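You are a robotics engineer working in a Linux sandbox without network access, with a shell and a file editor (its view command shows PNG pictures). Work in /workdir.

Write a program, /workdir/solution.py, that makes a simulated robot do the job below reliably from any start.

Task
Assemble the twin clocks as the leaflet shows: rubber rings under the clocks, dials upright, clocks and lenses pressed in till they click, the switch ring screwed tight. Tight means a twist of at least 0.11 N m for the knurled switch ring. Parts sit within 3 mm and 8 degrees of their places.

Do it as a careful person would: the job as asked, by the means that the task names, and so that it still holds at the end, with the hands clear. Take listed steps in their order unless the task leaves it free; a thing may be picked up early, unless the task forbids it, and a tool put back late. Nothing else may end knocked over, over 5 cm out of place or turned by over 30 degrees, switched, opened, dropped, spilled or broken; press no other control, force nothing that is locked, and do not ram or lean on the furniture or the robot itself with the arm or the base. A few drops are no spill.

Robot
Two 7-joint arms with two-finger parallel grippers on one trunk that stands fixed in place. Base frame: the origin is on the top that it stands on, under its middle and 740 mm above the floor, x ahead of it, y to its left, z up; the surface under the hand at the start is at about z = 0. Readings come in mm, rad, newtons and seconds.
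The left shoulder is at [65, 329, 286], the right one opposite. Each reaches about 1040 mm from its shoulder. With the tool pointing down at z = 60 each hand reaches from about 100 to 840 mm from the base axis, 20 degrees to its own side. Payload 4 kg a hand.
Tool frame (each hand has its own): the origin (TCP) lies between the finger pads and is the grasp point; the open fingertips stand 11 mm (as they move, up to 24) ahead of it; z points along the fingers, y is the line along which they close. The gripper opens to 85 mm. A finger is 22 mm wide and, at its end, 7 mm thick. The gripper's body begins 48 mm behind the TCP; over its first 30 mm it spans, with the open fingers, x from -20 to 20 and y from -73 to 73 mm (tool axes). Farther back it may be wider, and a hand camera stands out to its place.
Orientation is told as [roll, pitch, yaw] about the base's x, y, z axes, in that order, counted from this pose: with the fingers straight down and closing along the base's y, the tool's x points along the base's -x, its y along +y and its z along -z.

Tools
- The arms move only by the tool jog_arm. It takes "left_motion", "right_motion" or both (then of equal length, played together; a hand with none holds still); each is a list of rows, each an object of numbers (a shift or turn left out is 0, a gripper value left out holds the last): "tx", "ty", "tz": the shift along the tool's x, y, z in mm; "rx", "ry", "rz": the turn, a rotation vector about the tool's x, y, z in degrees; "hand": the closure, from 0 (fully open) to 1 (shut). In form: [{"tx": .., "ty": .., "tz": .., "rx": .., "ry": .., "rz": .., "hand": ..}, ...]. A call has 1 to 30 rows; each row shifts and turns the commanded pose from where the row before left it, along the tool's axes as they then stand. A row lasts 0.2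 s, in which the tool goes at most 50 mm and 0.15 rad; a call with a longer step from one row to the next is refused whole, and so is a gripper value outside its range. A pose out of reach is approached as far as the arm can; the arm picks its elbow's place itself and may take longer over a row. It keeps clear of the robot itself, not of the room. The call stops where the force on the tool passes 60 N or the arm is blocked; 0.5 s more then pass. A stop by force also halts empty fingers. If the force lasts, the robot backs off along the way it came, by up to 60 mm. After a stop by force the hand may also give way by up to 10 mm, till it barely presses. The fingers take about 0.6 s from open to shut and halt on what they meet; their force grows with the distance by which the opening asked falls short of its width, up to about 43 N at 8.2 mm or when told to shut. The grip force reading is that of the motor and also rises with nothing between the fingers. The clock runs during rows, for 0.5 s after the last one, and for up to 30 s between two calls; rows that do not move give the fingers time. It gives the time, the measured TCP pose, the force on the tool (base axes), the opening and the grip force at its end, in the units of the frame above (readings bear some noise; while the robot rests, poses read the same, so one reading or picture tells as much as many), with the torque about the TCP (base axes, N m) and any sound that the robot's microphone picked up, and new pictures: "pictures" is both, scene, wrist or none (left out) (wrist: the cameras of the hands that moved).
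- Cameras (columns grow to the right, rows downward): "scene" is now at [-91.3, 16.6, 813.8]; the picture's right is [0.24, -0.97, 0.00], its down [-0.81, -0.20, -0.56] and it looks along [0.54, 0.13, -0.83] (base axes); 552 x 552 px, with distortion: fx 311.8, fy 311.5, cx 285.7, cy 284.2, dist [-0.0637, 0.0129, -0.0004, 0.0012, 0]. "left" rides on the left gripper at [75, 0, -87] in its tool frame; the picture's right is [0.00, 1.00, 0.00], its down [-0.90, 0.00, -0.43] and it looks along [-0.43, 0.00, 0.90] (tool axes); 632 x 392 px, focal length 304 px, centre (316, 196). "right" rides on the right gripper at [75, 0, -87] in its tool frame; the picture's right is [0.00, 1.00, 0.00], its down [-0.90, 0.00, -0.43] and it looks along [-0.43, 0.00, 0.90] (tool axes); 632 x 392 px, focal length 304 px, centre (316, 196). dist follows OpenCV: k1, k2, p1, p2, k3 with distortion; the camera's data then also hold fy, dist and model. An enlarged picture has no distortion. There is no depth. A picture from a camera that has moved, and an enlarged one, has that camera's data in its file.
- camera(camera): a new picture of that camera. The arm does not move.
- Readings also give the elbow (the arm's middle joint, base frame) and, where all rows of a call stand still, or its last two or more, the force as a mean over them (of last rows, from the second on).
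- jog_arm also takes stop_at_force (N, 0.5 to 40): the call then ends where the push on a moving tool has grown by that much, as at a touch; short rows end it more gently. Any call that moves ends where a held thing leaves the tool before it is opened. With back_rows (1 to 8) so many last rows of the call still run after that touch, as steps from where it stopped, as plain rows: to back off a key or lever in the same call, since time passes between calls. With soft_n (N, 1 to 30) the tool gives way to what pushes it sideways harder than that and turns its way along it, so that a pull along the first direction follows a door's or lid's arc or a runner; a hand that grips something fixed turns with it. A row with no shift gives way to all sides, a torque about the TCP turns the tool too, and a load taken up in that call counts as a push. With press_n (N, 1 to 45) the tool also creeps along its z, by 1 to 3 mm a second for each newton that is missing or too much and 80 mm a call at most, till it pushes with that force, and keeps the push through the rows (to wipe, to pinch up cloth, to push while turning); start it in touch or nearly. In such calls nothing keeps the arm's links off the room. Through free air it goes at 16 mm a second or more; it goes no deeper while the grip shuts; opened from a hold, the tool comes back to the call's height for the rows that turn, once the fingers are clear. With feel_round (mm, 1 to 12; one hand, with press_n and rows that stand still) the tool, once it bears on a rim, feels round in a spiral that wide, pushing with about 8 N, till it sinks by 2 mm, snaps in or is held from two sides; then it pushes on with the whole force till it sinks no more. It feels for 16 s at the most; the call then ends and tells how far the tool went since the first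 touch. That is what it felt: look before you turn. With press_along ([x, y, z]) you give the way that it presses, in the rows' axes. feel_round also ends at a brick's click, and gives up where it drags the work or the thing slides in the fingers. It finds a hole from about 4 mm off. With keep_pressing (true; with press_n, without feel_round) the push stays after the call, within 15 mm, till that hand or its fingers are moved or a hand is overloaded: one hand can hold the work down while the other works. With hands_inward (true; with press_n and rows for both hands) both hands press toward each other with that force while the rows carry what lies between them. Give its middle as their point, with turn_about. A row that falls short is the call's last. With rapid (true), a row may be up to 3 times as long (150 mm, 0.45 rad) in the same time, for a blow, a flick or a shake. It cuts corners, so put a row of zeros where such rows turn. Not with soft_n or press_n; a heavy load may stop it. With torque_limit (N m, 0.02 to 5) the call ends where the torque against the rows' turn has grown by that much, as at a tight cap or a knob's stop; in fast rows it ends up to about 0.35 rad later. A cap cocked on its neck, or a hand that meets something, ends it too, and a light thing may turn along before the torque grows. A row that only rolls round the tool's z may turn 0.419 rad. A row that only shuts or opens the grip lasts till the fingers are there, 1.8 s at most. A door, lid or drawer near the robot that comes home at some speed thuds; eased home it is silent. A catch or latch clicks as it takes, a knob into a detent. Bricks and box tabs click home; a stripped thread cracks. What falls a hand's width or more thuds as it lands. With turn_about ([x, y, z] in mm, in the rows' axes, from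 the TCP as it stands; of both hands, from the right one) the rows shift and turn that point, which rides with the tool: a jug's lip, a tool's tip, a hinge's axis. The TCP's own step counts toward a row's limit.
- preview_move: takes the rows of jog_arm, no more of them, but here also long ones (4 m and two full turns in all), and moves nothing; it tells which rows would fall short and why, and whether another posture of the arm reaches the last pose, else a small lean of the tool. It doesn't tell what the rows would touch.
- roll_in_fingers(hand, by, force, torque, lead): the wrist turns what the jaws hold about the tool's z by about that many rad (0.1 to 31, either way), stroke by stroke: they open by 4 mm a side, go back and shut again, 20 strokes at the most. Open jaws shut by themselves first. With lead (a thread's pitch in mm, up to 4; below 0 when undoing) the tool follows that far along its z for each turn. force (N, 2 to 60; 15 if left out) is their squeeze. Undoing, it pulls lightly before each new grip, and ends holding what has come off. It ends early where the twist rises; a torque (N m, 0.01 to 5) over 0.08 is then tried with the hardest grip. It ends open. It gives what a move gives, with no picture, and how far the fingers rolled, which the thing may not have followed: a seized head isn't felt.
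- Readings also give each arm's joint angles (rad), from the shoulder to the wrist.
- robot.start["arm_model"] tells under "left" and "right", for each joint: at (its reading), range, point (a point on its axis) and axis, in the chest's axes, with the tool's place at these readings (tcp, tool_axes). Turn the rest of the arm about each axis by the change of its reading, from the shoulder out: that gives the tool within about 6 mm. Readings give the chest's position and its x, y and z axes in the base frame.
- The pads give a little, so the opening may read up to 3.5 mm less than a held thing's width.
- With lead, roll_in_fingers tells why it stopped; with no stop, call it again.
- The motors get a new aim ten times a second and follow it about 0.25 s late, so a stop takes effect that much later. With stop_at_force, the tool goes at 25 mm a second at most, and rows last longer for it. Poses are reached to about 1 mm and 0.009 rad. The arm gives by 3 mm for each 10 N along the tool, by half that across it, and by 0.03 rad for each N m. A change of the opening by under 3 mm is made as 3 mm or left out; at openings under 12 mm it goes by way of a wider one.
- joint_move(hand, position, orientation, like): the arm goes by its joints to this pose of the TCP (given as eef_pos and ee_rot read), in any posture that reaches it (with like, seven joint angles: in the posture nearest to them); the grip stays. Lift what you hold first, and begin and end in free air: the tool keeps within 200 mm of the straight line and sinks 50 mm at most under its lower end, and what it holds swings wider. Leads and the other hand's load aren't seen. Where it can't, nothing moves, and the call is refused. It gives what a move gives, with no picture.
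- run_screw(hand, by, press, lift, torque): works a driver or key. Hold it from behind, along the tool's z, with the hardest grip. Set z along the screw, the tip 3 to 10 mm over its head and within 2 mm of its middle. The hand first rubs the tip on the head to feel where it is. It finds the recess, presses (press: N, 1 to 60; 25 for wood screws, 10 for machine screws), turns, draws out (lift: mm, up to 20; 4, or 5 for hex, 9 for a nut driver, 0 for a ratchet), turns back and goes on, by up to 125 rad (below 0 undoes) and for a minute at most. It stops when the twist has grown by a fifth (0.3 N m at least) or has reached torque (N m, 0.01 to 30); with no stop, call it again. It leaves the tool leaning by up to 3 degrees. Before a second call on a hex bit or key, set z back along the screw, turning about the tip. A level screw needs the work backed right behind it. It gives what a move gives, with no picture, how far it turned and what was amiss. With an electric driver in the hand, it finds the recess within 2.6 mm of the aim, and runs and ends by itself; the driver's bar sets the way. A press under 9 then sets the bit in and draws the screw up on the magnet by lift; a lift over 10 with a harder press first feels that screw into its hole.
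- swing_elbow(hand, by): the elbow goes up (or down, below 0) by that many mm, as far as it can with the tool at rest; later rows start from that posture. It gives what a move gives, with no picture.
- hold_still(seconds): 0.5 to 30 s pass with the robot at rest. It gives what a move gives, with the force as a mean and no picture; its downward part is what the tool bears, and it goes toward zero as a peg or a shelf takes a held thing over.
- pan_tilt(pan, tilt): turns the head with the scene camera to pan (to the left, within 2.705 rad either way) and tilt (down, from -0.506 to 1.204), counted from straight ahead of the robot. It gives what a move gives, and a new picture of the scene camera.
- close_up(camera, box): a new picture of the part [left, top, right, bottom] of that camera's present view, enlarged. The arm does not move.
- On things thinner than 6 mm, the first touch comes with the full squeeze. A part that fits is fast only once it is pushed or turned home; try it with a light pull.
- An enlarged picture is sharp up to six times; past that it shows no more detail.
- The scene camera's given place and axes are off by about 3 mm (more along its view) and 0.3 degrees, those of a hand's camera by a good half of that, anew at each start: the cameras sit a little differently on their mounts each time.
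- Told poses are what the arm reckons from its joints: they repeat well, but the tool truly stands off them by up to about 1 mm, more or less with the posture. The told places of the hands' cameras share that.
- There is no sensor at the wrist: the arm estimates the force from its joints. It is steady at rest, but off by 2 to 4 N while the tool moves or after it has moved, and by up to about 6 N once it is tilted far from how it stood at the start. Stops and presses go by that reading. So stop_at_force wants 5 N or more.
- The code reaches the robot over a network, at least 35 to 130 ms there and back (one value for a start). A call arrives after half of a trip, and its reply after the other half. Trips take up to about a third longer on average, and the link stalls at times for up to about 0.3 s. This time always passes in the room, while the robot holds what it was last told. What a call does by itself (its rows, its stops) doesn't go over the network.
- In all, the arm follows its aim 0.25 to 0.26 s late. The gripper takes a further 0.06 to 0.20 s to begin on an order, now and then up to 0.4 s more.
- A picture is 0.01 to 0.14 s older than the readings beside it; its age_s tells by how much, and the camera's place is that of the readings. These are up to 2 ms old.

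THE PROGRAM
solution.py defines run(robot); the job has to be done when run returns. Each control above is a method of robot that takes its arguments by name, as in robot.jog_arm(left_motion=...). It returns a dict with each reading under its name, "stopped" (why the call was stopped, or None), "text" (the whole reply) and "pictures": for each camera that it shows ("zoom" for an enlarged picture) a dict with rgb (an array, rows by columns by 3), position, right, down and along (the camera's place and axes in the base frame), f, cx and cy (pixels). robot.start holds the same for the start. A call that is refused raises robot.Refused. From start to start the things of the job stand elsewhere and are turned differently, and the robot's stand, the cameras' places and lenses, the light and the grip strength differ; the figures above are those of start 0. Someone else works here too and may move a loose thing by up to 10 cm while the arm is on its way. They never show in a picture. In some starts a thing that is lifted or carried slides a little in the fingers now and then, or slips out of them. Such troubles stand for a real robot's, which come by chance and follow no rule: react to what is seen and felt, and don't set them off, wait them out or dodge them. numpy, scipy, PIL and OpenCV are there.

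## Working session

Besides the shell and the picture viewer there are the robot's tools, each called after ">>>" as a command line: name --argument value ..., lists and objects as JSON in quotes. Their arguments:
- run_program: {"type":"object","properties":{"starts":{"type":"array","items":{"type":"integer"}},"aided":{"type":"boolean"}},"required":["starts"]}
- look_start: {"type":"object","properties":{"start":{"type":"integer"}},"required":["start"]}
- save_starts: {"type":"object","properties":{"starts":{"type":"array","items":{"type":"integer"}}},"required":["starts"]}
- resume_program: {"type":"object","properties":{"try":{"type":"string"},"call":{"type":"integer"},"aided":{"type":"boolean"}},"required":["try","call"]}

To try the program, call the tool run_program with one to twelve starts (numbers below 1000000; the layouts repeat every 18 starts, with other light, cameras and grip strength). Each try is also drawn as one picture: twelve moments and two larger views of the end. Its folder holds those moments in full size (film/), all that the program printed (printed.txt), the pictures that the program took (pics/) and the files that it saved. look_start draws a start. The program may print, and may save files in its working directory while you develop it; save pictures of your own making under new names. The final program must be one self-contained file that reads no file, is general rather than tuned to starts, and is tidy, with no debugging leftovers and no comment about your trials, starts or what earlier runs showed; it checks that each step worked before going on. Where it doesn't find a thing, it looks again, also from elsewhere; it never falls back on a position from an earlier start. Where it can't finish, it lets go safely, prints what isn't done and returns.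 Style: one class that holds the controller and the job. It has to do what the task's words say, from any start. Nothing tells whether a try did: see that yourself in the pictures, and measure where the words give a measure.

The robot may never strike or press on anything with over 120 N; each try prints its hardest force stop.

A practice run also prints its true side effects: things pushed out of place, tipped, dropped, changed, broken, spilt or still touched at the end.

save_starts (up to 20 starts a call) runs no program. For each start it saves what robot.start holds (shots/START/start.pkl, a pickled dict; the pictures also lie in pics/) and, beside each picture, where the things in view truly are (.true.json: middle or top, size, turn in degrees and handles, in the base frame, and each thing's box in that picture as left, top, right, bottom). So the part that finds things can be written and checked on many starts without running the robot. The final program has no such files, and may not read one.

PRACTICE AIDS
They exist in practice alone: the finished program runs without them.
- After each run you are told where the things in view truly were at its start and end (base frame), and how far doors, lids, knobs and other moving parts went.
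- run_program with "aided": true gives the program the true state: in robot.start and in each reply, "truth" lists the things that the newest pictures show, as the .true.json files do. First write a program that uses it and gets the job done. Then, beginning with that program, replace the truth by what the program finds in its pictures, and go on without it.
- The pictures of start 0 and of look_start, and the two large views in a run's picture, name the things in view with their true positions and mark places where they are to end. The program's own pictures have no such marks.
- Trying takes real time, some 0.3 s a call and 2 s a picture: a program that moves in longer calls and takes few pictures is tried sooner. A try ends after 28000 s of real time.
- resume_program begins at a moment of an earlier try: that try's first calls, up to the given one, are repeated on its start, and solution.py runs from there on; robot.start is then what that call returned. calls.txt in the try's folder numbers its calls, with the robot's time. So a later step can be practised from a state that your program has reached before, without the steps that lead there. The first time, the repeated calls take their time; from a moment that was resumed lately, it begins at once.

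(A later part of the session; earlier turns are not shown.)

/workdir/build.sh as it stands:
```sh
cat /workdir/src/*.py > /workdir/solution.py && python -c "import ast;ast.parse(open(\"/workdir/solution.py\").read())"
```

```bash
cd /workdir && cat src/60_grasp.py
```

```text
    # -------------------------------------------------------------- grasping

    @staticmethod
    def grips(name, for_fitting):
        """Ways to hold a part, each with its centre and its axis in the tool's frame."""
        hold, shape = HOLDS[KIND[name]], SHAPES[name]
        band, offsets = np.linspace(*hold.band, 5), {hold.offset, -hold.offset}
        if for_fitting:
            choices = [0], (0,) if shape.bore else (0, -5, 5), [band.mean() - hold.tips]
        else:
            choices = np.arange(-170, 181, 10) * DEG, (0,) if hold.offset else range(-8, 9, 2), (0, 1.5, 3, 5, 7, 10)
        for tilt, aside, depth, offset in itertools.product(*choices, offsets):
            axis, middle = turn([0, 1, 0], tilt) @ -UP, np.array([aside, offset, tip_reach(hold.width) - depth])
            x, _, z = (middle + np.outer(band - band.mean(), axis)).T
            bite = ramp(np.minimum(tip_reach(hold.width) - z, PAD_HALF_WIDTH - np.abs(x)), 0, 5).mean()
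            if for_fitting or bite > 0.35:
                yield Record(name=name, centre=middle + axis * (shape.height / 2 - band.mean()), axis=axis,
                             width=hold.width, for_fitting=for_fitting,
                             cost=abs(aside) / 4 if for_fitting else 2 * (1 - bite))
        if KIND[name] == "lens" and not for_fitting:
            for end, aside, depth in itertools.product((1, -1), (0, -5, 5), (3, 6)):
                yield Record(name=name, centre=np.array([aside, 0, tip_reach(shape.height) - depth]),
                             axis=np.array([0.0, end, 0.0]), width=shape.height, for_fitting=False, cost=2 - depth / 6)

    @staticmethod
    def tool_poses(grip, centre, axis):
        """The positions and rotations of a downward tool, all round a part's axis, that put it at a pose."""
        across = np.array([1.0, 0, 0]) if abs(grip.axis[1]) > 0.7 else np.array([0, 1.0, 0])
        across = unit(across - grip.axis * (across @ grip.axis))
        in_tool = np.column_stack([np.cross(across, grip.axis), across, grip.axis])
        spins = np.arctan2(axis[1], axis[0]) + np.arange(24)[:, None] * 15 * DEG
        rotations = swing(UP, axis) @ Rotation.from_rotvec(spins * UP).as_matrix() @ in_tool.T
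        rotations = rotations[rotations[:, 2, 2] < -np.cos(62 * DEG)]
        return centre - rotations @ grip.centre, rotations

    def ways_to_rest(self, grip, bearings):
        """Tool poses that stand a held part on level ground at the origin; failing that, those that lay it down."""
        shape = SHAPES[grip.name]
        points = np.vstack([self.tool_points(grip.width), self.tool_points(grip.width + 12)])
        sideways = [heading(bearing) * np.sin(tilt * DEG) + UP * np.cos(tilt * DEG)
                    for bearing in bearings for tilt in HOLDS[KIND[grip.name]].lying]
        ways = []
        for axes, fall, cost in (([UP], 1.5, 0), (sideways, 5, 4)):
            for axis in axes if not ways else ():
                positions, rotations = self.tool_poses(grip, -UP * (shape.corners @ swing(UP, axis)[2]).min(), axis)
                gaps = np.maximum(1.4 - positions[:, 2] - (rotations[:, 2] @ points.T).min(1), 0)
                ways += [Record(axis=axis, position=position + gap * UP, rotation=rotation,
                                cost=cost * (1 + abs(axis[2]) / 3) + 0.6 * gap / fall + 1.5 * (1 + rotation[2, 2]))
                         for position, rotation, gap in zip(positions, rotations, gaps) if gap <= fall]
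        return ways

    @staticmethod
    def wrist_strain(hand, rotation):
        """How near, from 0 to 1, the wrist's last joint is to its ends."""
        yaw = np.arctan2(-rotation[1, 0], -rotation[0, 0])
        return float(ramp(abs(wrap(yaw - SIDE[hand] * 130 * DEG)), 110 * DEG, 170 * DEG))

    def crowding(self, views, points):
        """The share of some points that lie, for all that the views tell, in a loose thing."""
        taken = np.ones(len(points))
        for view in views:
            if not hasattr(view, "bare"):
                view.bare = (1 - self.shade(view, "taken")) * view.seen
            taken = np.minimum(taken, 1 - sample(view.bare, self.project(view, points)))
        return float((taken * (points[:, 2] < self.height_at(points) + 25)).mean())

    def overhang(self, views, points, spot, radius):
        """A cost for tool points that reach into a loose clock or hang low over any thing but that at a spot."""
        cost = 0.0
        for clock in self.bulky:
            if np.linalg.norm((clock - spot)[:2]) > 22:
                distances = np.linalg.norm((points - clock)[points[:, 2] < clock[2] + 20, :2], axis=1)
                cost = max(cost, 6 * ramp(distances.min(initial=99), 42, 30))
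        ground = np.column_stack([points[:, :2], self.height_at(points) + 8])
        low = (points[:, 2] < CLUTTER_HEIGHT) & (ground[:, 2] < BOARD_TOP + 9)
        low &= np.linalg.norm((points - spot)[:, :2], axis=1) > radius + 25
        return cost + (40 * self.crowding(views, ground[low]) * low.mean() if low.any() else 0)

    def clear_grasps(self, part, for_fitting):
        """For each orientation and opening of the tool, the best grasp that keeps clear of what is fixed."""
        best = {}
        for grip in self.grips(part.name, for_fitting):
            positions, rotations = self.tool_poses(grip, part.centre, part.axis)
            resting = None
            for spare in (17, 8) if len(positions) else ():
                fingers, body = self.finger_points(grip.width + spare), self.hand_points(grip.width + spare)
                points = np.vstack([self.finger_points(grip.width), fingers, fingers - 40 * UP, body * [1.1, 1.1, 1]])
                world = points @ rotations.transpose(0, 2, 1) + positions[:, None]
                rooms = (world[..., 2] - self.height_at(world)).min(1)
                if resting is None and rooms.max() > 1.2:
                    resting = min((way.cost for way in self.ways_to_rest(grip, [0])), default=np.inf)
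                for position, rotation, room in zip(*(values[rooms > 1.2] for values in (positions, rotations, rooms))):
                    cost = grip.cost + resting + 0.6 * (spare < 17) + 1.5 * (1 + rotation[2, 2]) + 1.5 * ramp(room, 4, 0)
                    key = (spare, grip.centre[1], *rotation.round(2).ravel())
                    if cost < (best[key].cost if key in best else np.inf):
                        best[key] = Record(grip=grip, opening=grip.width + spare, cost=cost, position=position,
                                           rotation=rotation, offset=grip.centre[1])
        return best.values()

    def grasps(self, part, seat, for_fitting):
        """Grasps of a part with either hand, the best first."""
        found, views = [], part.views + self.overview
        for grasp in self.clear_grasps(part, for_fitting):
            position, rotation = grasp.position, grasp.rotation
            if self.headroom([(position - back * rotation[:, 2], rotation) for back in (0, 100)]) < 0:
                continue
            fingers, body = (points(grasp.opening) @ rotation.T + position
                             for points in (self.finger_points, self.hand_points))
            cost = grasp.cost + 12 * self.crowding(views, fingers)
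            cost += self.overhang(views, np.vstack([fingers, body]), part.centre, SHAPES[part.name].size)
            cost += sum(1.5 for other, turned in self.failed_grasps if np.linalg.norm(other - position) < 12
                        and np.abs(np.diag(turned.T @ rotation))[1:].min() > 0.93)
            for hand in HANDS:
                ease = self.ease(hand, position, rotation)
                effort = cost + 1.5 * (1 - ease) + self.wrist_strain(hand, rotation)
                effort += 0.3 * (hand != part.views[0].camera) + 0.02 * (3 - np.trace(self.pose(hand)[1].T @ rotation))
                if for_fitting:
                    effort += 4 * (self.ease(hand, self.seat_centre(seat)) < 0.05)
                    if part.needle is not None:
                        effort += 2 * self.wrist_strain(hand, swing(part.needle, self.needle_aim()) @ rotation)
                if ease > 0:
                    found.append(Record(**{**vars(grasp), "hand": hand, "cost": effort}))
        return sorted(found, key=lambda grasp: grasp.cost)

    def hover(self, position, rotation, points, away):
        """The nearest place, some way off a pose, from which the tool can travel."""
        for distance in (60, 75, 95, 120, 150):
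            if self.clearance([(position + away * distance, rotation)], points, self.airspace) >= HEADWAY:
                break
        return position + away * distance

    @staticmethod
    def varied(options, count):
        """The first few of some options that differ clearly in the tool's orientation."""
        chosen = []
        for option in options:
            if all(np.trace(other.rotation.T @ option.rotation) < 2.95 or other.hand != option.hand for other in chosen):
                chosen.append(option)
                yield option
                if len(chosen) == count:
                    return

    def approach(self, options):
        """Brings a hand before the best of some poses that its arm can reach; gives that option, or None."""
        options = list(self.varied(options, 30))
        log("options", len(options), [g.hand[0] + "%.1f" % g.cost for g in options[:4]])
        for insist, batch in ((False, options[:8]), (True, options[:2]), (False, options[8:])):
            for option in sorted(batch, key=lambda option: option.cost + 0.7 * (option.hand != batch[0].hand)):
                hand, position, rotation = option.hand, option.position, option.rotation
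                start = self.hover(position - 10 * rotation[:, 2], rotation, self.tool_points(option.opening), -rotation[:, 2])
                self.use(hand)
                if abs(self.width(hand) - option.opening) > 2:
                    self.open_to(hand, option.opening)
                self.failed_grasps.append((position, rotation))
                if self.travel(hand, start, rotation, [(position, rotation)], insist):
                    return option
                self.failed_grasps.pop()
        return None

    def raking_strokes(self, part):
        """Strokes of the shut fingers that draw a part into the open, the best first."""
        body = SHAPES[part.name].corners @ swing(UP, part.axis).T + part.centre
        floor, top = body[:, 2].min(), body[:, 2].max()
        points = self.tool_points(0) * [1.05, 1.05, 1]
        leans = [np.eye(3)] + [turn(heading(bearing * DEG), lean * DEG) for bearing in range(0, 360, 30) for lean in (18, 35)]
        strokes = []
        for way in map(heading, np.arange(0, 360, 15) * DEG):
            track, aside = np.outer(np.arange(0, RAKE_LENGTH + 1, 10), way), np.cross(UP, way)
            if (self.height_at(body + track[2:, None]) > floor + 3).any():
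                continue
            around = part.centre + track[-1] + circle(0, 0, 0, SHAPES[part.name].size + 25)
            cost = (6 * (self.height_at(around) > floor + 3).mean() + 6 * self.crowding(self.overview, around)
                    - min(self.ease(hand, around.mean(0)) for hand in self.hands_for(part.centre)[:1])
                    - abs(way @ part.axis) - way[0] * (part.centre[0] < OPEN_LANE))
            for lean, facing, shift in itertools.product(leans, (aside, -aside), (0, -5, 5)):
                rotation = lean @ turn(UP, np.arctan2(facing[1], facing[0])) @ TOOL_DOWN
                tool = points @ rotation.T
                position = part.centre + shift * aside - (tool[:80:4].mean(0) @ aside) * aside
                position[2] = floor + 3 - tool[:, 2].min()
                low = (tool + position)[tool[:, 2] + position[2] < top + 2]
                position -= way * ((low @ way).max() - (body @ way).min() + 3)
                room = self.clearance([(position + step, rotation) for step in track], points, self.heights)
                if room > 1.2 and self.headroom([(position + track[-1], rotation)]) > 0:
                    strokes += [Record(hand=hand, position=position, rotation=rotation, opening=0, way=way,
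                                       cost=cost + abs(shift) / 10 + 2 * (1 + rotation[2, 2]) - 1.5 * ease
                                       + self.wrist_strain(hand, rotation))
                                for hand in HANDS for ease in [self.ease(hand, position, rotation)] if ease > 0]
        return sorted(strokes, key=lambda stroke: stroke.cost)

    def rake(self, part):
        """Draws a part that no hand can grasp out of its corner."""
        stroke = self.approach(self.raking_strokes(part))
        if not stroke:
            raise Setback(f"the {part.name} lies where no hand can get at it")
        hand = stroke.hand
        log("rake", hand, stroke.position, stroke.way, stroke.rotation[:, 2])
        if self.feel_towards(hand, stroke.position, stroke.rotation) < 4:
            self.feel_towards(hand, self.pose(hand)[0] + RAKE_LENGTH * stroke.way, stroke.rotation, 4)
            self.move(hand, self.pose(hand)[0] - 8 * stroke.way)
        log("raked", self.pose(hand)[0])
        self.withdraw(hand)

    def confirm(self, part, hand):
        """The part's pose as the hand that is about to grasp it sees it."""
        shape = SHAPES[part.name]
        view = self.close_up(hand, part.centre, shape.size + 10)
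        if abs(part.axis[2]) > 0.99999:
            again = self.refine(part.name, [view], part.centre, part.axis, (2, 2, 0.01, 1e-4, 1e-4))
        else:
            again = self.settled(self.refine(part.name, part.views + [view], part.centre, part.axis, (2, 2, 2, 0.1, 0.1)))
        pixels = self.project(view, 0.9 * shape.corners @ swing(UP, again.axis).T + again.centre)
        bare = sample((1 - self.shade(view, "taken")) * view.seen, pixels).mean()
        log("confirm", again.centre - part.centre, again.scores[-1], bare)
        save("confirm", view, self, again)
        if (again.scores[-1].sum() < 0.45 and bare > 0.25) or np.linalg.norm(again.centre - part.centre) > 4:
            raise Setback(f"the {part.name} is no longer where it was")
        return again

    def pick(self, part, grasp):
        """From just before a part, grasps it; tells whether it came up with a light pull."""
        hand, grip, rotation = grasp.hand, grasp.grip, grasp.rotation
        log("grasp", hand, grip.centre, grip.axis, "tool z", rotation[:, 2], "x", rotation[:, 0], grasp.opening, grasp.cost)
        seen = self.confirm(part, hand)
        position = seen.centre - rotation @ grip.centre
        start = position - rotation[:, 2] * ((position - self.pose(hand)[0]) @ rotation[:, 2])
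        self.glide(hand, [(start, rotation)])
        if self.feel_towards(hand, position, rotation) > 2.5:
            log("down", self.pose(hand)[0] - position, self.state[hand + "_contact_force"])
            self.move(hand, start)
            raise Setback(f"the fingers met something on their way to the {part.name}")
        self.jog(hand, [{"hand": 1.0}])
        log("closed", self.width(hand), self.state[hand + "_finger_force"], self.state[hand + "_contact_force"])
        if abs(self.width(hand) - grip.width) > 3.2:
            self.open_to(hand, grasp.opening)
            self.move(hand, start)
            raise Setback(f"the fingers did not close on the {part.name}")
        here, turned = self.pose(hand)
        grip.hand, grip.centre, grip.axis = hand, (seen.centre - here) @ turned, seen.axis @ turned
        grip.centre[1] = grasp.offset
        grip.needle = None if part.needle is None else part.needle @ turned
        self.grip = grip
        if self.feel_towards(hand, here + 12 * UP, rotation, 6) > 6:
            self.move(hand, here)
            self.let_go(10)
            return False
        self.failed_grasps.pop()
        self.glide(hand, self.line(self.pose(hand), (start + 12 * UP, rotation), 20))
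        self.check_grip()
        return True

    def check_grip(self):
        grip = self.grip
        log("width", self.width(grip.hand))
        if abs(self.width(grip.hand) - grip.width) > 3.2:
            raise Setback(f"the {grip.name} has left the fingers")

    def held_pose(self, name, view, centre, axis, rotation):
        """The fit of a held part: about where it was grasped, else slid down, else slid and turned in the pads."""
        frame, down = rotation @ swing(UP, axis @ rotation), swing(UP, axis @ rotation)[2] ** 2

        def best(trials, slack):
            fits = [self.refine(name, [view], *trial, (*slack, 0.01, 0.03), frame) for trial in trials]
            return max(fits, key=lambda fit: fit.score)

        fit = best([(centre, axis)], (1.5, 0.5, 2))
        lower = best([(centre + slide * rotation[:, 2], axis) for slide in (3, 6, 9)], 0.3 + 2.7 * down)
        log("in hand", (fit.centre - centre) @ rotation, fit.scores.ravel(), "lower", (lower.centre - centre) @ rotation, lower.score)
        if (lower.centre - centre) @ rotation[:, 2] > 2.5 and lower.score > fit.score - 0.06:
            fit = lower
        if KIND[name] == "lens":
            return fit
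        places = centre + lattice(np.arange(-5, 5.1, 0.5), [0], np.arange(-3, 8.1, 0.5)) @ rotation.T
        axes = [turn(rotation[:, 1], angle * DEG) @ axis for angle in range(-40, 41, 8)]
        askew = best(self.best_places(name, [view], centre, places, axes, SHAPES[name].size / 40)[:3], (1.5, 0.5, 2))
        log("   askew", (askew.centre - centre) @ rotation, angle_between(askew.axis, axis) / DEG, askew.score)
        return askew if askew.score > fit.score + 0.15 else fit

    def look_in_hand(self):
        """Corrects the held part's pose in the tool's frame by a picture, and notes if it has slid too far."""
        grip = self.grip
        self.check_grip()
        position, rotation = self.pose(grip.hand)
        centre = position + rotation @ grip.centre
        view = self.close_up(grip.hand, centre, SHAPES[grip.name].size + 12)
        fit = self.held_pose(grip.name, view, centre, rotation @ grip.axis, rotation)
        save("inhand", view, self, fit)
        truly(self, grip.name, centre, rotation)
        if fit.scores[0, 0] < 0.25 or not grip.for_fitting and KIND[grip.name] == "lens":
            grip.for_fitting = False
            return
        grip.centre, grip.axis = (fit.centre - position) @ rotation, fit.axis @ rotation
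        grip.for_fitting &= angle_between(grip.axis, -UP) < 10 * DEG and abs(grip.centre[0]) < 8
        if grip.needle is not None:
            needle, clarity, _ = self.read_dial([view], fit)
            log("needle in hand", angle_between(needle @ rotation, grip.needle) / DEG, clarity)
            grip.needle = needle @ rotation if clarity > 0.2 else grip.needle

    def let_go(self, spare):
        """Opens the fingers and draws them back along the tool."""
        hand, grip = self.grip.hand, self.grip
        self.open_to(hand, grip.width + spare)
        self.grip = None
        self.withdraw(hand)

    def withdraw(self, hand):
        position, rotation = self.pose(hand)
        points = self.tool_points(self.width(hand), self.holding(hand))
        if self.clearance([(position, rotation)], points, self.airspace) < HEADWAY:
            clear = self.hover(position, rotation, points, -rotation[:, 2])
            self.glide(hand, self.line((position, rotation), (clear, rotation), 20))

    def free_spots(self, name):
        """Bare, level places on the board where a hand can take a part up again, the roomiest first."""
        spots = []
        for spot in self.placed(self.board, lattice(np.arange(-75, 76, 15), np.arange(-245, 246, 15), [BOARD_TOP])):
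            room = 0
            for radius in np.arange(0, SHAPES[name].size + 46, 6):
                ring = spot + circle(0, 0, 0, radius, 24)
                off_level = self.height_at(ring) - BOARD_TOP
                if off_level.max() > 0 or self.crowding(self.overview, ring + 4 * UP) > 0.05:
                    break
                if off_level.min() < 0 and radius < SHAPES[name].size + 10:
                    break
                room = radius - SHAPES[name].size
            room = min([room] + [np.linalg.norm((clock - spot)[:2]) - 45 - SHAPES[name].size for clock in self.bulky])
            ease = max(min(self.ease(hand, spot + 20 * UP), self.ease(hand, np.r_[self.housing[:2], 90]))
                       for hand in HANDS)
            if room > 8 and ease > 0.3:
                spots.append((room / 20 + ease, spot))
        return sorted(spots, key=lambda entry: -entry[0])

    def resting_options(self):
        """Tool poses that set the held part on a free spot, the best first."""
        grip, hand = self.grip, self.grip.hand
        points, body = self.tool_points(grip.width + 12), self.hand_points(grip.width + 12)
        here, turned = self.pose(hand)
        ways = sorted(self.ways_to_rest(grip, np.arange(0, 360, 30) * DEG), key=lambda way: way.cost)[:48]
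        options = []
        for (merit, spot), way in itertools.product(self.free_spots(grip.name)[:60], ways):
            position, rotation = spot + way.position, way.rotation
            ease = self.ease(hand, position, rotation)
            if way.axis[2] < 1:
                bearing = np.arctan2(way.axis[1], way.axis[0])
                onward = (spot + 20 * UP, turn(UP, bearing) @ turn([0, 1, 0], 45 * DEG) @ TOOL_DOWN)
                ease = min(ease, self.ease(hand, *onward), self.headroom([onward]) / 70 - 1,
                           self.clearance([onward], body, self.airspace - 45))
            if (ease > 0 and self.clearance([(position, rotation)], points, self.heights) > 1.2
                    and self.headroom([(position - 70 * rotation[:, 2], rotation)]) > 0):
                cost = (way.cost - merit - 1.5 * ease + np.linalg.norm(position - here) / 400
                        + 0.15 * (3 - np.trace(turned.T @ rotation)) + self.wrist_strain(hand, rotation)
                        + self.overhang(self.overview, points @ rotation.T + position, spot, 0))
                options.append(Record(hand=hand, position=position, rotation=rotation, cost=cost, spot=spot))
        return sorted(options, key=lambda option: option.cost)

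    def set_down(self):
        """Stands the held part on a free spot, or else lays it there so that it can be stood up next."""
        grip, hand = self.grip, self.grip.hand
        options = list(self.varied(self.resting_options(), 24))
        for insist, batch in ((False, options), (True, options[:3])):
            for option in batch:
                position, rotation = option.position, option.rotation
                above = self.hover(position, rotation, self.tool_points(grip.width, grip), UP)
                then = [(position, rotation), (position - 70 * rotation[:, 2], rotation)]
                if self.travel(hand, above, rotation, then, insist):
                    log("set down at", option.spot, "tool z", rotation[:, 2], "axis", rotation @ grip.axis)
                    self.check_grip()
                    self.glide(hand, self.line((above, rotation), (position + 18 * UP, rotation), 20))
                    self.feel_towards(hand, position - 0.5 * UP, rotation, 3)
                    log("landed", self.pose(hand)[0] - position)
                    self.let_go(12)
                    self.last_seen[grip.name] = position + rotation @ grip.centre
                    if grip.name == "switch ring":
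                        self.ring_top = 0.3 * rotation @ grip.axis
                    return
        raise Setback(f"there is no place in reach to set the {grip.name} down")
```

```bash
cd /workdir && cat src/70_job.py; sed -n 170,220p runs/024_start3/calls.txt
```

```text
    # --------------------------------------------------------------- fitting

    def seat_centre(self, seat, foot=None):
        height = (seat.foot if foot is None else foot) + SHAPES[seat.part].height / 2
        return self.placed(self.housing, [*seat.at, height])

    @staticmethod
    def beneath(seat):
        return [other for other in SEATS[:SEATS.index(seat)] if other.at == seat.at]

    def needle_aim(self):
        return heading(self.housing[2] + NEEDLE_AT_REST)

    def fitting_rotation(self, near):
        """The tool's orientation, close to a given one, that holds the part upright and a dial the right way up."""
        grip = self.grip
        rotation = swing(near @ grip.axis, UP) @ near
        if grip.needle is not None:
            needle = rotation @ grip.needle
            rotation = turn(UP, np.arctan2(*self.needle_aim()[1::-1]) - np.arctan2(*needle[1::-1])) @ rotation
        return rotation

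    def tool_over(self, seat, foot, rotation):
        return self.seat_centre(seat, foot) - rotation @ self.grip.centre

    def foot_height(self):
        position, rotation = self.pose(self.grip.hand)
        return (position + rotation @ self.grip.centre)[2] - SHAPES[self.grip.name].height / 2

    def carry_to(self, seat):
        """Carries the held part to where the hand's camera looks down on its seat; tells whether that is in reach."""
        hand = self.grip.hand
        level = max(top[0, 2] for top in self.fixtures()) + HEADWAY + 12
        turns = (0, 30, -30, 60, -60, 90, -90, 135, -135, 180) if self.grip.needle is None else (0,)
        rotations = [self.fitting_rotation(turn(UP, angle * DEG) @ self.pose(hand)[1]) for angle in turns]
        rotations.sort(key=lambda rotation: self.wrist_strain(hand, rotation) > 0.3)
        for insist, batch in ((False, rotations), (True, rotations[:1])):
            for rotation in batch:
                above, home = (self.tool_over(seat, foot, rotation) for foot in (level, seat.foot))
                if self.travel(hand, above - 50 * rotation[:, 0], rotation, [(above, rotation), (home, rotation)], insist):
                    return True
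        return False

    def sight_seat(self, seat):
        """Measures the housing past the held part."""
        hand = self.grip.hand
        position, rotation = self.pose(hand)
        view = self.close_up(hand, self.seat_centre(seat, seat.mouth), 70)
        view = self.masked(view, [self.load_points(self.grip) @ rotation.T + position])
        place, quality = self.track_housing([view], 15, np.arange(-9, 10, 1.5) * DEG, (4, 3, 2.5, 2, 1.5, 1, 1), 0.4)
        log("sight seat", (place - self.housing) * [1, 1, 57.3], quality)
        save("seat", view, self, (housing_model(self.fitted), place))
        for other in self.beneath(seat):
            centre = self.placed(place, [*other.at, self.seat_centre(other)[2]])
            log("beneath", self.likeness(other.part, [view], centre, UP))
            if self.likeness(other.part, [view], centre, UP)[0, 1] < -0.1:
                self.fitted.remove(other)
                raise Setback(f"the {other.label} is gone")
        if quality < 0.4:
            raise Setback("the housing is not where it was")
        self.housing = place

    def press(self, hand, force, **options):
        """Presses straight down."""
        down = (self.pose(hand)[1].T @ -UP).tolist()
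        reply = self.jog(hand, [{}] * 10, press_n=force, press_along=down, **options)
        log("press", force, options, self.pose(hand)[0], np.array(self.state[hand + "_ee_rot"]) / DEG, self.state[hand + "_contact_force"], brief(reply))

    def enter(self, seat):
        """Lowers the held part into the mouth of its seat, feeling for it if it does not slip in."""
        hand, kind = self.grip.hand, KIND[seat.part]
        position, rotation = self.pose(hand)
        rotation = self.fitting_rotation(rotation)
        level = self.foot_height()
        above, near = ((self.tool_over(seat, foot, rotation), rotation) for foot in (level, seat.mouth + 8))
        self.glide(hand, self.line(self.pose(hand), above, 20) + self.line(above, near, 15))
        inside = max(seat.foot + 3, seat.mouth - 20) if kind == "clock" else seat.mouth - 5
        self.check_grip()
        self.begun.add(seat.label)
        self.clicked = False
        self.feel_towards(hand, self.tool_over(seat, inside, rotation), rotation, 3)
        log("enter foot", self.foot_height(), inside, np.array(self.state[hand + "_ee_rot"]) / DEG, self.state[hand + "_contact_force"], brief(self.state))
        if self.foot_height() > inside + 2.2:
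            self.press(hand, 10, feel_round=4)
            log("felt foot", self.foot_height())
        if self.foot_height() > seat.mouth - 2:
            self.grip.for_fitting = False
            raise Setback(f"the {seat.label} does not go in")

    def lower_onto(self, seat, hand, height, start):
        """Brings the empty, upright tool down over a seat."""
        rotation = swing(self.pose(hand)[1][:, 2], -UP) @ self.pose(hand)[1]
        position = np.r_[self.seat_centre(seat)[:2], height]
        if not self.travel(hand, position + start * UP, rotation, [(position, rotation)]):
            raise Setback(f"the {seat.label} is out of reach")
        self.feel_towards(hand, position, rotation)

    def push_home(self, seat, hand):
        """Presses on the top of a lens or on the bezel of a clock with the fingertips; tells whether it clicked."""
        width = 44 if KIND[seat.part] == "clock" else 0
        self.clicked = False
        self.open_to(hand, width)
        self.lower_onto(seat, hand, seat.foot + SHAPES[seat.part].height + tip_reach(width) + 2, 30)
        self.press(hand, 34)
        self.withdraw(hand)
        return self.clicked

    def tighten(self, hand):
        """Screws the switch ring down; tells whether the twist rose to the torque.

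        A ring that only spins is that much likelier to lie upside down."""
        for _ in range(3):
            self.state = self.robot.roll_in_fingers(hand=hand, by=10, force=30, lead=THREAD_PITCH,
                                                    torque=TIGHTENING_TORQUE)
            log("roll", self.pose(hand)[0], brief(self.state))
            if self.state["stopped"]:
                break
        tight = "rose to the torque" in self.state["text"]
        if not tight:
            self.ring_top = self.ring_top - UP
        self.open_to(hand, 44)
        self.withdraw(hand)
        return tight

    def fasten(self, seat):
        hand, kind = self.grip.hand, KIND[seat.part]
        self.enter(seat)
        if not self.clicked:
            self.press(hand, HOLDS[kind].force)
        log("pressed foot", self.foot_height(), seat.foot)
        if kind == "switch ring":
            self.grip = None
            fast = self.tighten(hand)
        else:
            self.let_go(10)
            fast = self.clicked or kind == "rubber ring" or self.push_home(seat, hand)
        if fast:
            self.fastened.add(seat.label)

    def dial_error(self, needle):
        return abs(wrap(np.arctan2(*needle[1::-1]) - self.housing[2] - NEEDLE_AT_REST))

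    def inspect(self, seat, hands):
        """Looks at a seat from two sides; tells whether its part is on it as it should be."""
        centre, kind = self.seat_centre(seat), KIND[seat.part]
        views = self.two_views(centre, SHAPES[seat.part].size + 14, hands)
        if not views:
            raise Setback(f"the {seat.label} can not be looked at")
        part = self.refine(seat.part, views, centre, UP, (2, 2, 2, 0.06, 0.06))
        for view in views: save("inspect", view, self, part)
        truly(self, seat.part, centre, np.eye(3))
        miss, tilt = part.centre - centre, angle_between(part.axis, UP)
        log("sits?", seat.label, miss, tilt / DEG, part.scores.ravel())
        if kind == "clock":
            needle, clarity, _ = self.read_dial(views, part)
            log("dial error", self.dial_error(needle) / DEG, clarity)
            if clarity > 0.1 and self.dial_error(needle) > 7 * DEG:
                return False
        depth, lean = (2.5, 4 * DEG) if SHAPES[seat.part].bore else (4.5, 8 * DEG)
        return self.plausible(part) and np.linalg.norm(miss[:2]) < 3.5 and abs(miss[2]) < depth and tilt < lean

    def finish_in_place(self, seat, part):
        """Fastens a part that is on its seat already; tells whether that was what it needed."""
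        hand, kind = part.views[0].camera, KIND[seat.part]
        miss = part.centre - self.seat_centre(seat)
        if np.linalg.norm(miss[:2]) > 3.5 or miss[2] > 5 or not self.upright(part):
            return False
        if kind == "rubber ring":
            return self.inspect(seat, [hand])
        if kind == "clock" and self.dial_error(part.needle) > 5 * DEG:
            return False
        if seat.label in self.fastened:
            return True
        if kind == "switch ring":
            self.open_to(hand, 44)
            self.lower_onto(seat, hand, part.centre[2] - 3 + tip_reach(31), 30)
            return self.tighten(hand)
        return self.push_home(seat, hand)

    def fetch(self, seat, part):
        """Takes a part up, or else gets it to where it can be taken up next time."""
        self.begun.discard(seat.label)
        self.fastened.discard(seat.label)
        self.last_seen[part.name] = part.centre
        grasp = self.approach(self.grasps(part, seat, True)) or self.approach(self.grasps(part, seat, False))
        if not grasp:
            self.rake(part)
        elif not self.pick(part, grasp) and seat.part != "switch ring":
            self.fastened.add(seat.label)

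    def advance(self, seat):
        """One round towards filling a seat; tells whether it is filled."""
        self.survey()
        if not self.grip:
            part = self.find(seat)
            if self.finish_in_place(seat, part):
                return True
            self.fetch(seat, part)
        if not self.grip:
            return False
        hand = self.grip.hand
        if self.grip.for_fitting and self.grip.name == seat.part and self.carry_to(seat):
            self.sight_seat(seat)
            self.look_in_hand()
            if self.grip.for_fitting:
                self.fasten(seat)
                if seat.label not in self.fastened or not self.inspect(seat, [hand, *HANDS]):
                    raise Setback(f"the {seat.label} is not home")
                return True
        else:
            self.look_in_hand()
        self.set_down()
        return False

    def recover(self):
        """After a setback: notes a part that is lost, and lifts both hands clear."""
        grip = self.grip
        if grip:
            self.state = self.robot.hold_still(seconds=1.5)
            log("recover width", self.width(grip.hand), self.pose(grip.hand)[0], brief(self.state))
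            if abs(self.width(grip.hand) - grip.width) > 3.2:
                position, rotation = self.pose(grip.hand)
                below = position + rotation @ grip.centre
                self.last_seen[grip.name] = np.r_[below[:2], self.height_at(below) + SHAPES[grip.name].height / 2]
                self.open_to(grip.hand, grip.width + 15)
                self.grip = None
        for hand in HANDS:
            self.withdraw(hand)

    def attempt(self, step, *arguments):
        """Runs a step and gives its result; after a setback it gets the hands clear and gives None."""
        try:
            return step(*arguments)
        except (Setback, self.robot.Refused, ValueError, cv2.error) as setback:
            log(f"Setback: {setback}", trace(setback))
            if step != self.recover:
                self.attempt(self.recover)
        return None

    def let_down(self):
        """Lowers what is still held till it touches, beside the work, and lets go of it."""
        hand = self.grip.hand
        self.park(hand)
        position, rotation = self.pose(hand)
        self.feel_towards(hand, np.r_[position[:2], 20], rotation)
        self.let_go(12)

    def next_seat(self, rounds):
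        """The first seat in the leaflet's order that is open and still worth a try."""
        for seat in SEATS:
            ready = all(other in self.fitted for other in self.beneath(seat))
            if seat not in self.fitted and ready and rounds.count(seat) < ROUNDS:
                return seat
        return None

    def assemble(self):
        rounds = []
        if any(self.attempt(self.learn_bench, pan) for pan in (0.15, 0.15, 0.4, -0.1)):
            while seat := self.next_seat(rounds):
                rounds.append(seat)
                log("-----", seat.label, self.state["clock"])
                if self.attempt(self.advance, seat):
                    self.fitted.append(seat)
                    self.last_seen.pop(seat.part, None)
        for step in (self.set_down, self.let_down):
            if self.grip:
                self.attempt(step)
        for hand in HANDS:
            self.attempt(self.park, hand)
        missing = [seat.label for seat in SEATS if seat not in self.fitted]
        print("Not done: " + ", ".join(missing) if missing else "The twin clocks are assembled.")


def run(robot):
    ClockAssembler(robot).assemble()
170 216.6 s preview_move
171 218.7 s jog_arm
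172 218.8 s close_up
173 221.2 s jog_arm
174 221.2 s preview_move
175 222.4 s jog_arm
176 222.4 s close_up
177 223.3 s jog_arm
178 227.4 s jog_arm
179 229.0 s jog_arm
180 230.1 s jog_arm
181 231.3 s jog_arm
182 233.4 s hold_still
183 234.9 s jog_arm
184 235.0 s preview_move
185 238.3 s jog_arm
186 238.3 s close_up
187 238.4 s close_up
188 240.2 s preview_move
189 243.3 s jog_arm
190 243.3 s close_up
191 243.4 s preview_move
192 245.5 s jog_arm
193 245.6 s close_up
194 246.7 s preview_move
195 248.6 s jog_arm
196 248.7 s close_up
197 249.5 s jog_arm
198 252.8 s jog_arm
199 254.3 s jog_arm
200 255.3 s jog_arm
201 256.7 s jog_arm
202 256.7 s preview_move
203 258.3 s jog_arm
204 258.4 s close_up
205 258.5 s close_up
206 260.2 s jog_arm
207 261.8 s jog_arm
208 264.3 s jog_arm
209 301.8 s roll_in_fingers
210 359.2 s roll_in_fingers
211 407.2 s roll_in_fingers
212 455.2 s roll_in_fingers
213 456.4 s jog_arm
214 457.6 s jog_arm
215 457.7 s preview_move
216 462.2 s jog_arm
217 462.3 s close_up
218 462.3 s close_up
219 463.1 s preview_move
220 467.5 s jog_arm
```

```bash
cd /workdir && sh build.sh && grep -n "" runs/024_start3/log.txt | sed -n 60,150p | cut -c1-220; sed -n 280,310p runs/024_start3/calls.txt
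```

```text
60:set down at [320.44  10.45  18.  ] tool z [ 0.    0.34 -0.94] axis [-0.  0.  1.]
61:width 17.5
62:landed [0.12 0.48 0.1 ]
63:----- blue lens 170.3
64:survey [-0.18  0.36 -0.  ] 0.89
65:examine blue lens [319.45  10.57  31.  ] -> [320.13  10.89  30.  ] [0. 0. 1.] [0.77 0.47 0.71 0.4 ]
66:options 30 ['r0.0', 'r0.0', 'r0.0', 'r0.0']
67:grasp right [ 0.    0.   24.36] [ 0.  0. -1.] tool z [-0. -0. -1.] x [-0.44  0.9  -0.  ] 34.6 0.0
68:confirm [ 0.04 -0.14 -0.  ] [0.79 0.49] 0.03
69:closed 17.3 31.9 [-1.2, -1.6, 1.7]
70:width 17.3
71:sight seat [-0.08  0.58  0.01] 0.88
72:width 17.3
73:in hand [-0.14  0.09 -0.42] [0.52 0.36] lower [0.   0.02 2.95] 0.52
74:   TRUE [-0.    0.08 -0.49] tilt 0 yaw 113.0
75:width 17.3
76:enter foot 72.63 72.3 [ -0.8    0.   -63.83] [2.4, -1.3, 2.8] []
77:      HEARD right 10 ['press_n', 'press_along'] [302.9 114.7 104.3] ['heard: snap'] snap
78:press 25 {} [302.9 114.7 104.3] [ -0.57  -0.11 -63.71] [-2.7, -9.5, 24.4] ['heard: snap']
79:pressed foot 67.63 67.0
80:   TRUE [ 0.17 -0.69  0.  ] tilt 0 yaw 113.0
81:sits? blue lens [ 0.11 -0.15  1.88] 0.35 [0.77 0.48 0.7  0.52]
82:----- switch ring 206.0
83:survey [-0.07 -0.16  0.  ] 0.87
84:examine switch ring [267.67 -29.57  25.  ] -> [265.65 -29.75  23.  ] [0. 0. 1.] [0.77 0.45 0.71 0.4 ]
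85:options 30 ['r0.8', 'r0.8', 'r0.8', 'r0.8']
86:grasp right [ 0.    0.   20.41] [ 0.  0. -1.] tool z [-0. -0. -1.] x [-0.46  0.89 -0.  ] 48 0.75
87:confirm [ 0.22  0.25 -0.  ] [0.62 0.43] 0.12
88:closed 31.9 31.5 [0.0, -0.4, 0.7]
89:Setback: the right arm was stopped on its way: stopped in row 4 (right hand): the held thing left the tool; the commanded pose is now the measured one 
90:recover width 0.0 [265.9 -29.3 125. ] []
91:----- switch ring 234.9
92:survey [-0.07 -0.19  0.  ] 0.87
93:examine switch ring [238.85 -40.16  25.  ] -> [237.5  -40.32  23.  ] [0. 0. 1.] [0.71 0.45 0.51 0.4 ]
94:options 30 ['r0.8', 'r0.8', 'r0.8', 'r0.8']
95:grasp right [ 0.    0.   20.41] [ 0.  0. -1.] tool z [-0. -0. -1.] x [-0.24  0.97 -0.  ] 48 0.82
96:confirm [-0.14 -0.16 -0.  ] [0.54 0.43] 0.12
97:closed 31.7 31.1 [-0.2, -1.4, 0.5]
98:width 31.7
99:sight seat [ 0.26 -0.02 -0.03] 0.88
100:width 31.7
101:in hand [-0.22  0.06 -0.3 ] [0.46 0.34] lower [-0.02  0.01  4.01] 0.58
102:   askew [0.15 0.09 0.3 ] 7.82 0.79
103:   TRUE [-0.32  0.07 -0.2 ] tilt 180 yaw -68.0
104:width 31.7
105:enter foot 89.2 90.0 [  0.29   0.   -76.09] [-0.7, -1.9, 2.4] []
106:press 8 {} [252.  151.4 111.2] [  0.4    0.   -76.09] [-2.7, -3.7, 8.6] []
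107:pressed foot 86.1 86.0
108:roll [251.7 150.2 108.2] ['fingers rolled: 10.001']
109:roll [251.7 150.1 108.4] ['fingers rolled: 10.001']
110:roll [252.4 149.5 109.1] ['fingers rolled: 10.001']
111:roll [251.9 149.2 110.8] ['fingers rolled: 10.001']
112:Setback: the switch ring is not home 
113:----- switch ring 457.6
114:survey [-0.29 -0.16  0.  ] 0.86
115:examine switch ring [252.01 150.59  91.  ] -> [252.07 150.5   92.5 ] [-0. -0.  1.] [0.69 0.44 0.67 0.39]
116:roll [252.5 151.  112.9] ['fingers rolled: 10.001']
117:roll [252.5 149.4 113. ] ['fingers rolled: 10.001']
118:roll [252.3 149.6 114.2] ['fingers rolled: 10.001']
119:roll [252.2 150.9 115. ] ['fingers rolled: 10.001']
120:options 30 ['r0.0', 'r0.0', 'r0.0', 'r0.0']
121:grasp right [ 0.    0.   20.41] [ 0.  0. -1.] tool z [ 0.  0. -1.] x [ 0.91 -0.41  0.  ] 48 0.0
122:confirm [ 0.29  0.07 -0.  ] [0.7  0.43] 0.0
123:closed 30.7 31.4 [-0.4, 0.0, -0.3]
124:width 30.7
125:track [-0.68 -0.2  -0.  ] 0.79 [0.74 0.68 0.03] 0.71
126:sight seat [-0.68 -0.2  -0.09] 0.79
127:width 30.7
128:in hand [ 0.04  0.21 -0.41] [0.4  0.36] lower [-0.    0.05  8.88] 0.44
129:   askew [-0.47  0.26  0.06] 0.13 0.76
130:   TRUE [-1.29  0.05  0.99] tilt 180 yaw 21.0
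131:width 30.7
132:   touch [-0.53 -0.2   6.91] [0.6, -1.2, 1.5] stopped in row 5 (right hand): the force on the tool changed by as much as was asked; the commanded pose now lies on the row's line, as far along as t
133:enter foot 90.51 90.0 [  0.     0.4  156.07] [2.9, -1.8, 4.0] []
134:press 8 {} [251.9 150.6 113.2] [ -0.11   0.34 156.07] [1.8, -4.6, 7.2] []
135:pressed foot 87.91 86.0
136:roll [250.9 150.4 113.2] ['fingers rolled: 10.001']
137:roll [251.6 149.7 114.3] ['fingers rolled: 10.001']
138:roll [251.9 149.7 115.6] ['fingers rolled: 10.001']
139:roll [254.3 149.9 120.2] ['fingers rolled: 3.142', 'stopped: the grip shut on nothing']
140:Setback: the switch ring is not home 
141:----- switch ring 865.1
142:survey [-0.17  0.38 -0.  ] 0.88
143:examine switch ring [251.33 150.5   91.  ] -> [251.62 151.28  92.5 ] [-0. -0.  1.] [0.77 0.45 0.67 0.39]
144:roll [252.1 150.2 112.8] ['fingers rolled: 10.001']
145:roll [251.9 151.  112.2] ['fingers rolled: 10.001']
146:roll [251.9 149.7 112.3] ['fingers rolled: 10.001']
147:roll [252.1 150.4 113.8] ['fingers rolled: 10.001']
148:options 30 ['r0.0', 'r0.0', 'r0.0', 'r0.0']
149:grasp right [ 0.    0.   20.41] [ 0.  0. -1.] tool z [ 0.  0. -1.] x [ 0.96 -0.29 -0.  ] 48 0.0
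150:confirm [ 0.81 -0.82 -0.  ] [0.62 0.44] 0.0
280 1079.3 s jog_arm
281 1079.3 s close_up
282 1080.2 s jog_arm
283 1083.5 s jog_arm
284 1084.7 s jog_arm
285 1085.7 s jog_arm
286 1087.1 s jog_arm
287 1089.2 s hold_still
288 1090.3 s jog_arm
289 1090.4 s preview_move
290 1095.4 s jog_arm
291 1095.5 s close_up
292 1095.6 s close_up
293 1096.3 s preview_move
294 1100.8 s jog_arm
295 1100.8 s close_up
296 1100.9 s preview_move
297 1103.0 s jog_arm
298 1103.1 s close_up
299 1104.1 s preview_move
300 1105.3 s jog_arm
301 1105.4 s close_up
302 1107.7 s preview_move
303 1111.4 s jog_arm
304 1111.5 s close_up
305 1111.6 s close_up
306 1113.3 s preview_move
307 1116.4 s jog_arm
308 1116.5 s camera
309 1116.5 s preview_move
310 1120.2 s jog_arm
```

>>> resume_program --try "024_start3" --call 185 --aided true

```text
start 3: the program ran to its end; ended at 1254 s after 798 calls; force stops 0; side effects: none; picture: runs/025_start3/film.png
truly, at the start (base frame, mm): clock housing middle [319.0, 150.0, 59.0], turned -90.0 degrees; rubber mounting ring middle [361.0, 385.0, 24.0], turned -90.0 degrees; rubber mounting ring middle [361.0, 293.0, 24.0], turned -90.0 degrees; green lamp lens middle [222.0, 316.0, 30.0], turned -88.0 degrees; orange lamp lens middle [295.0, 329.0, 30.0], turned 93.0 degrees; blue lamp lens middle [214.0, 387.0, 30.0], turned 89.0 degrees; black speedometer middle [394.0, -95.0, 42.0], turned -53.0 degrees; white rev counter middle [413.0, 6.0, 42.0], turned 3.0 degrees; knurled switch ring middle [266.0, -30.0, 23.0], turned -90.0 degrees; clock parts board middle [321.0, 150.0, 13.0], turned -90.0 degrees; water tub middle [516.0, 650.0, 28.0], turned -90.0 degrees; clocks leaflet middle [574.0, 182.0, 133.0], turned -90.0 degrees
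truly, at the end (base frame, mm): clock housing middle [317.0, 150.0, 59.0], turned -90.0 degrees; rubber mounting ring middle [361.0, 385.0, 24.0], turned -90.0 degrees; rubber mounting ring middle [361.0, 293.0, 24.0], turned -90.0 degrees; green lamp lens middle [300.0, 186.0, 79.0], turned -85.0 degrees; orange lamp lens middle [301.0, 150.0, 79.0], turned 94.0 degrees; blue lamp lens middle [301.0, 114.0, 79.0], turned 113.0 degrees; black speedometer middle [334.0, -59.0, 42.0], turned -54.0 degrees; white rev counter middle [413.0, 6.0, 42.0], turned 3.0 degrees; knurled switch ring middle [276.0, 13.0, 34.0], turned 60.0 degrees; yellow duster middle [359.0, -393.0, 22.0], its own corners [[418.0, -370.0, 5.0], [465.0, -434.0, 17.0], [309.0, -335.0, 43.0], [354.0, -303.0, 1.0]], 20% lying open; water tub middle [516.0, 650.0, 28.0], turned -90.0 degrees; clock parts board middle [321.0, 150.0, 13.0], turned -90.0 degrees; clocks leaflet middle [574.0, 182.0, 133.0], turned -90.0 degrees
Not done: switch ring
```

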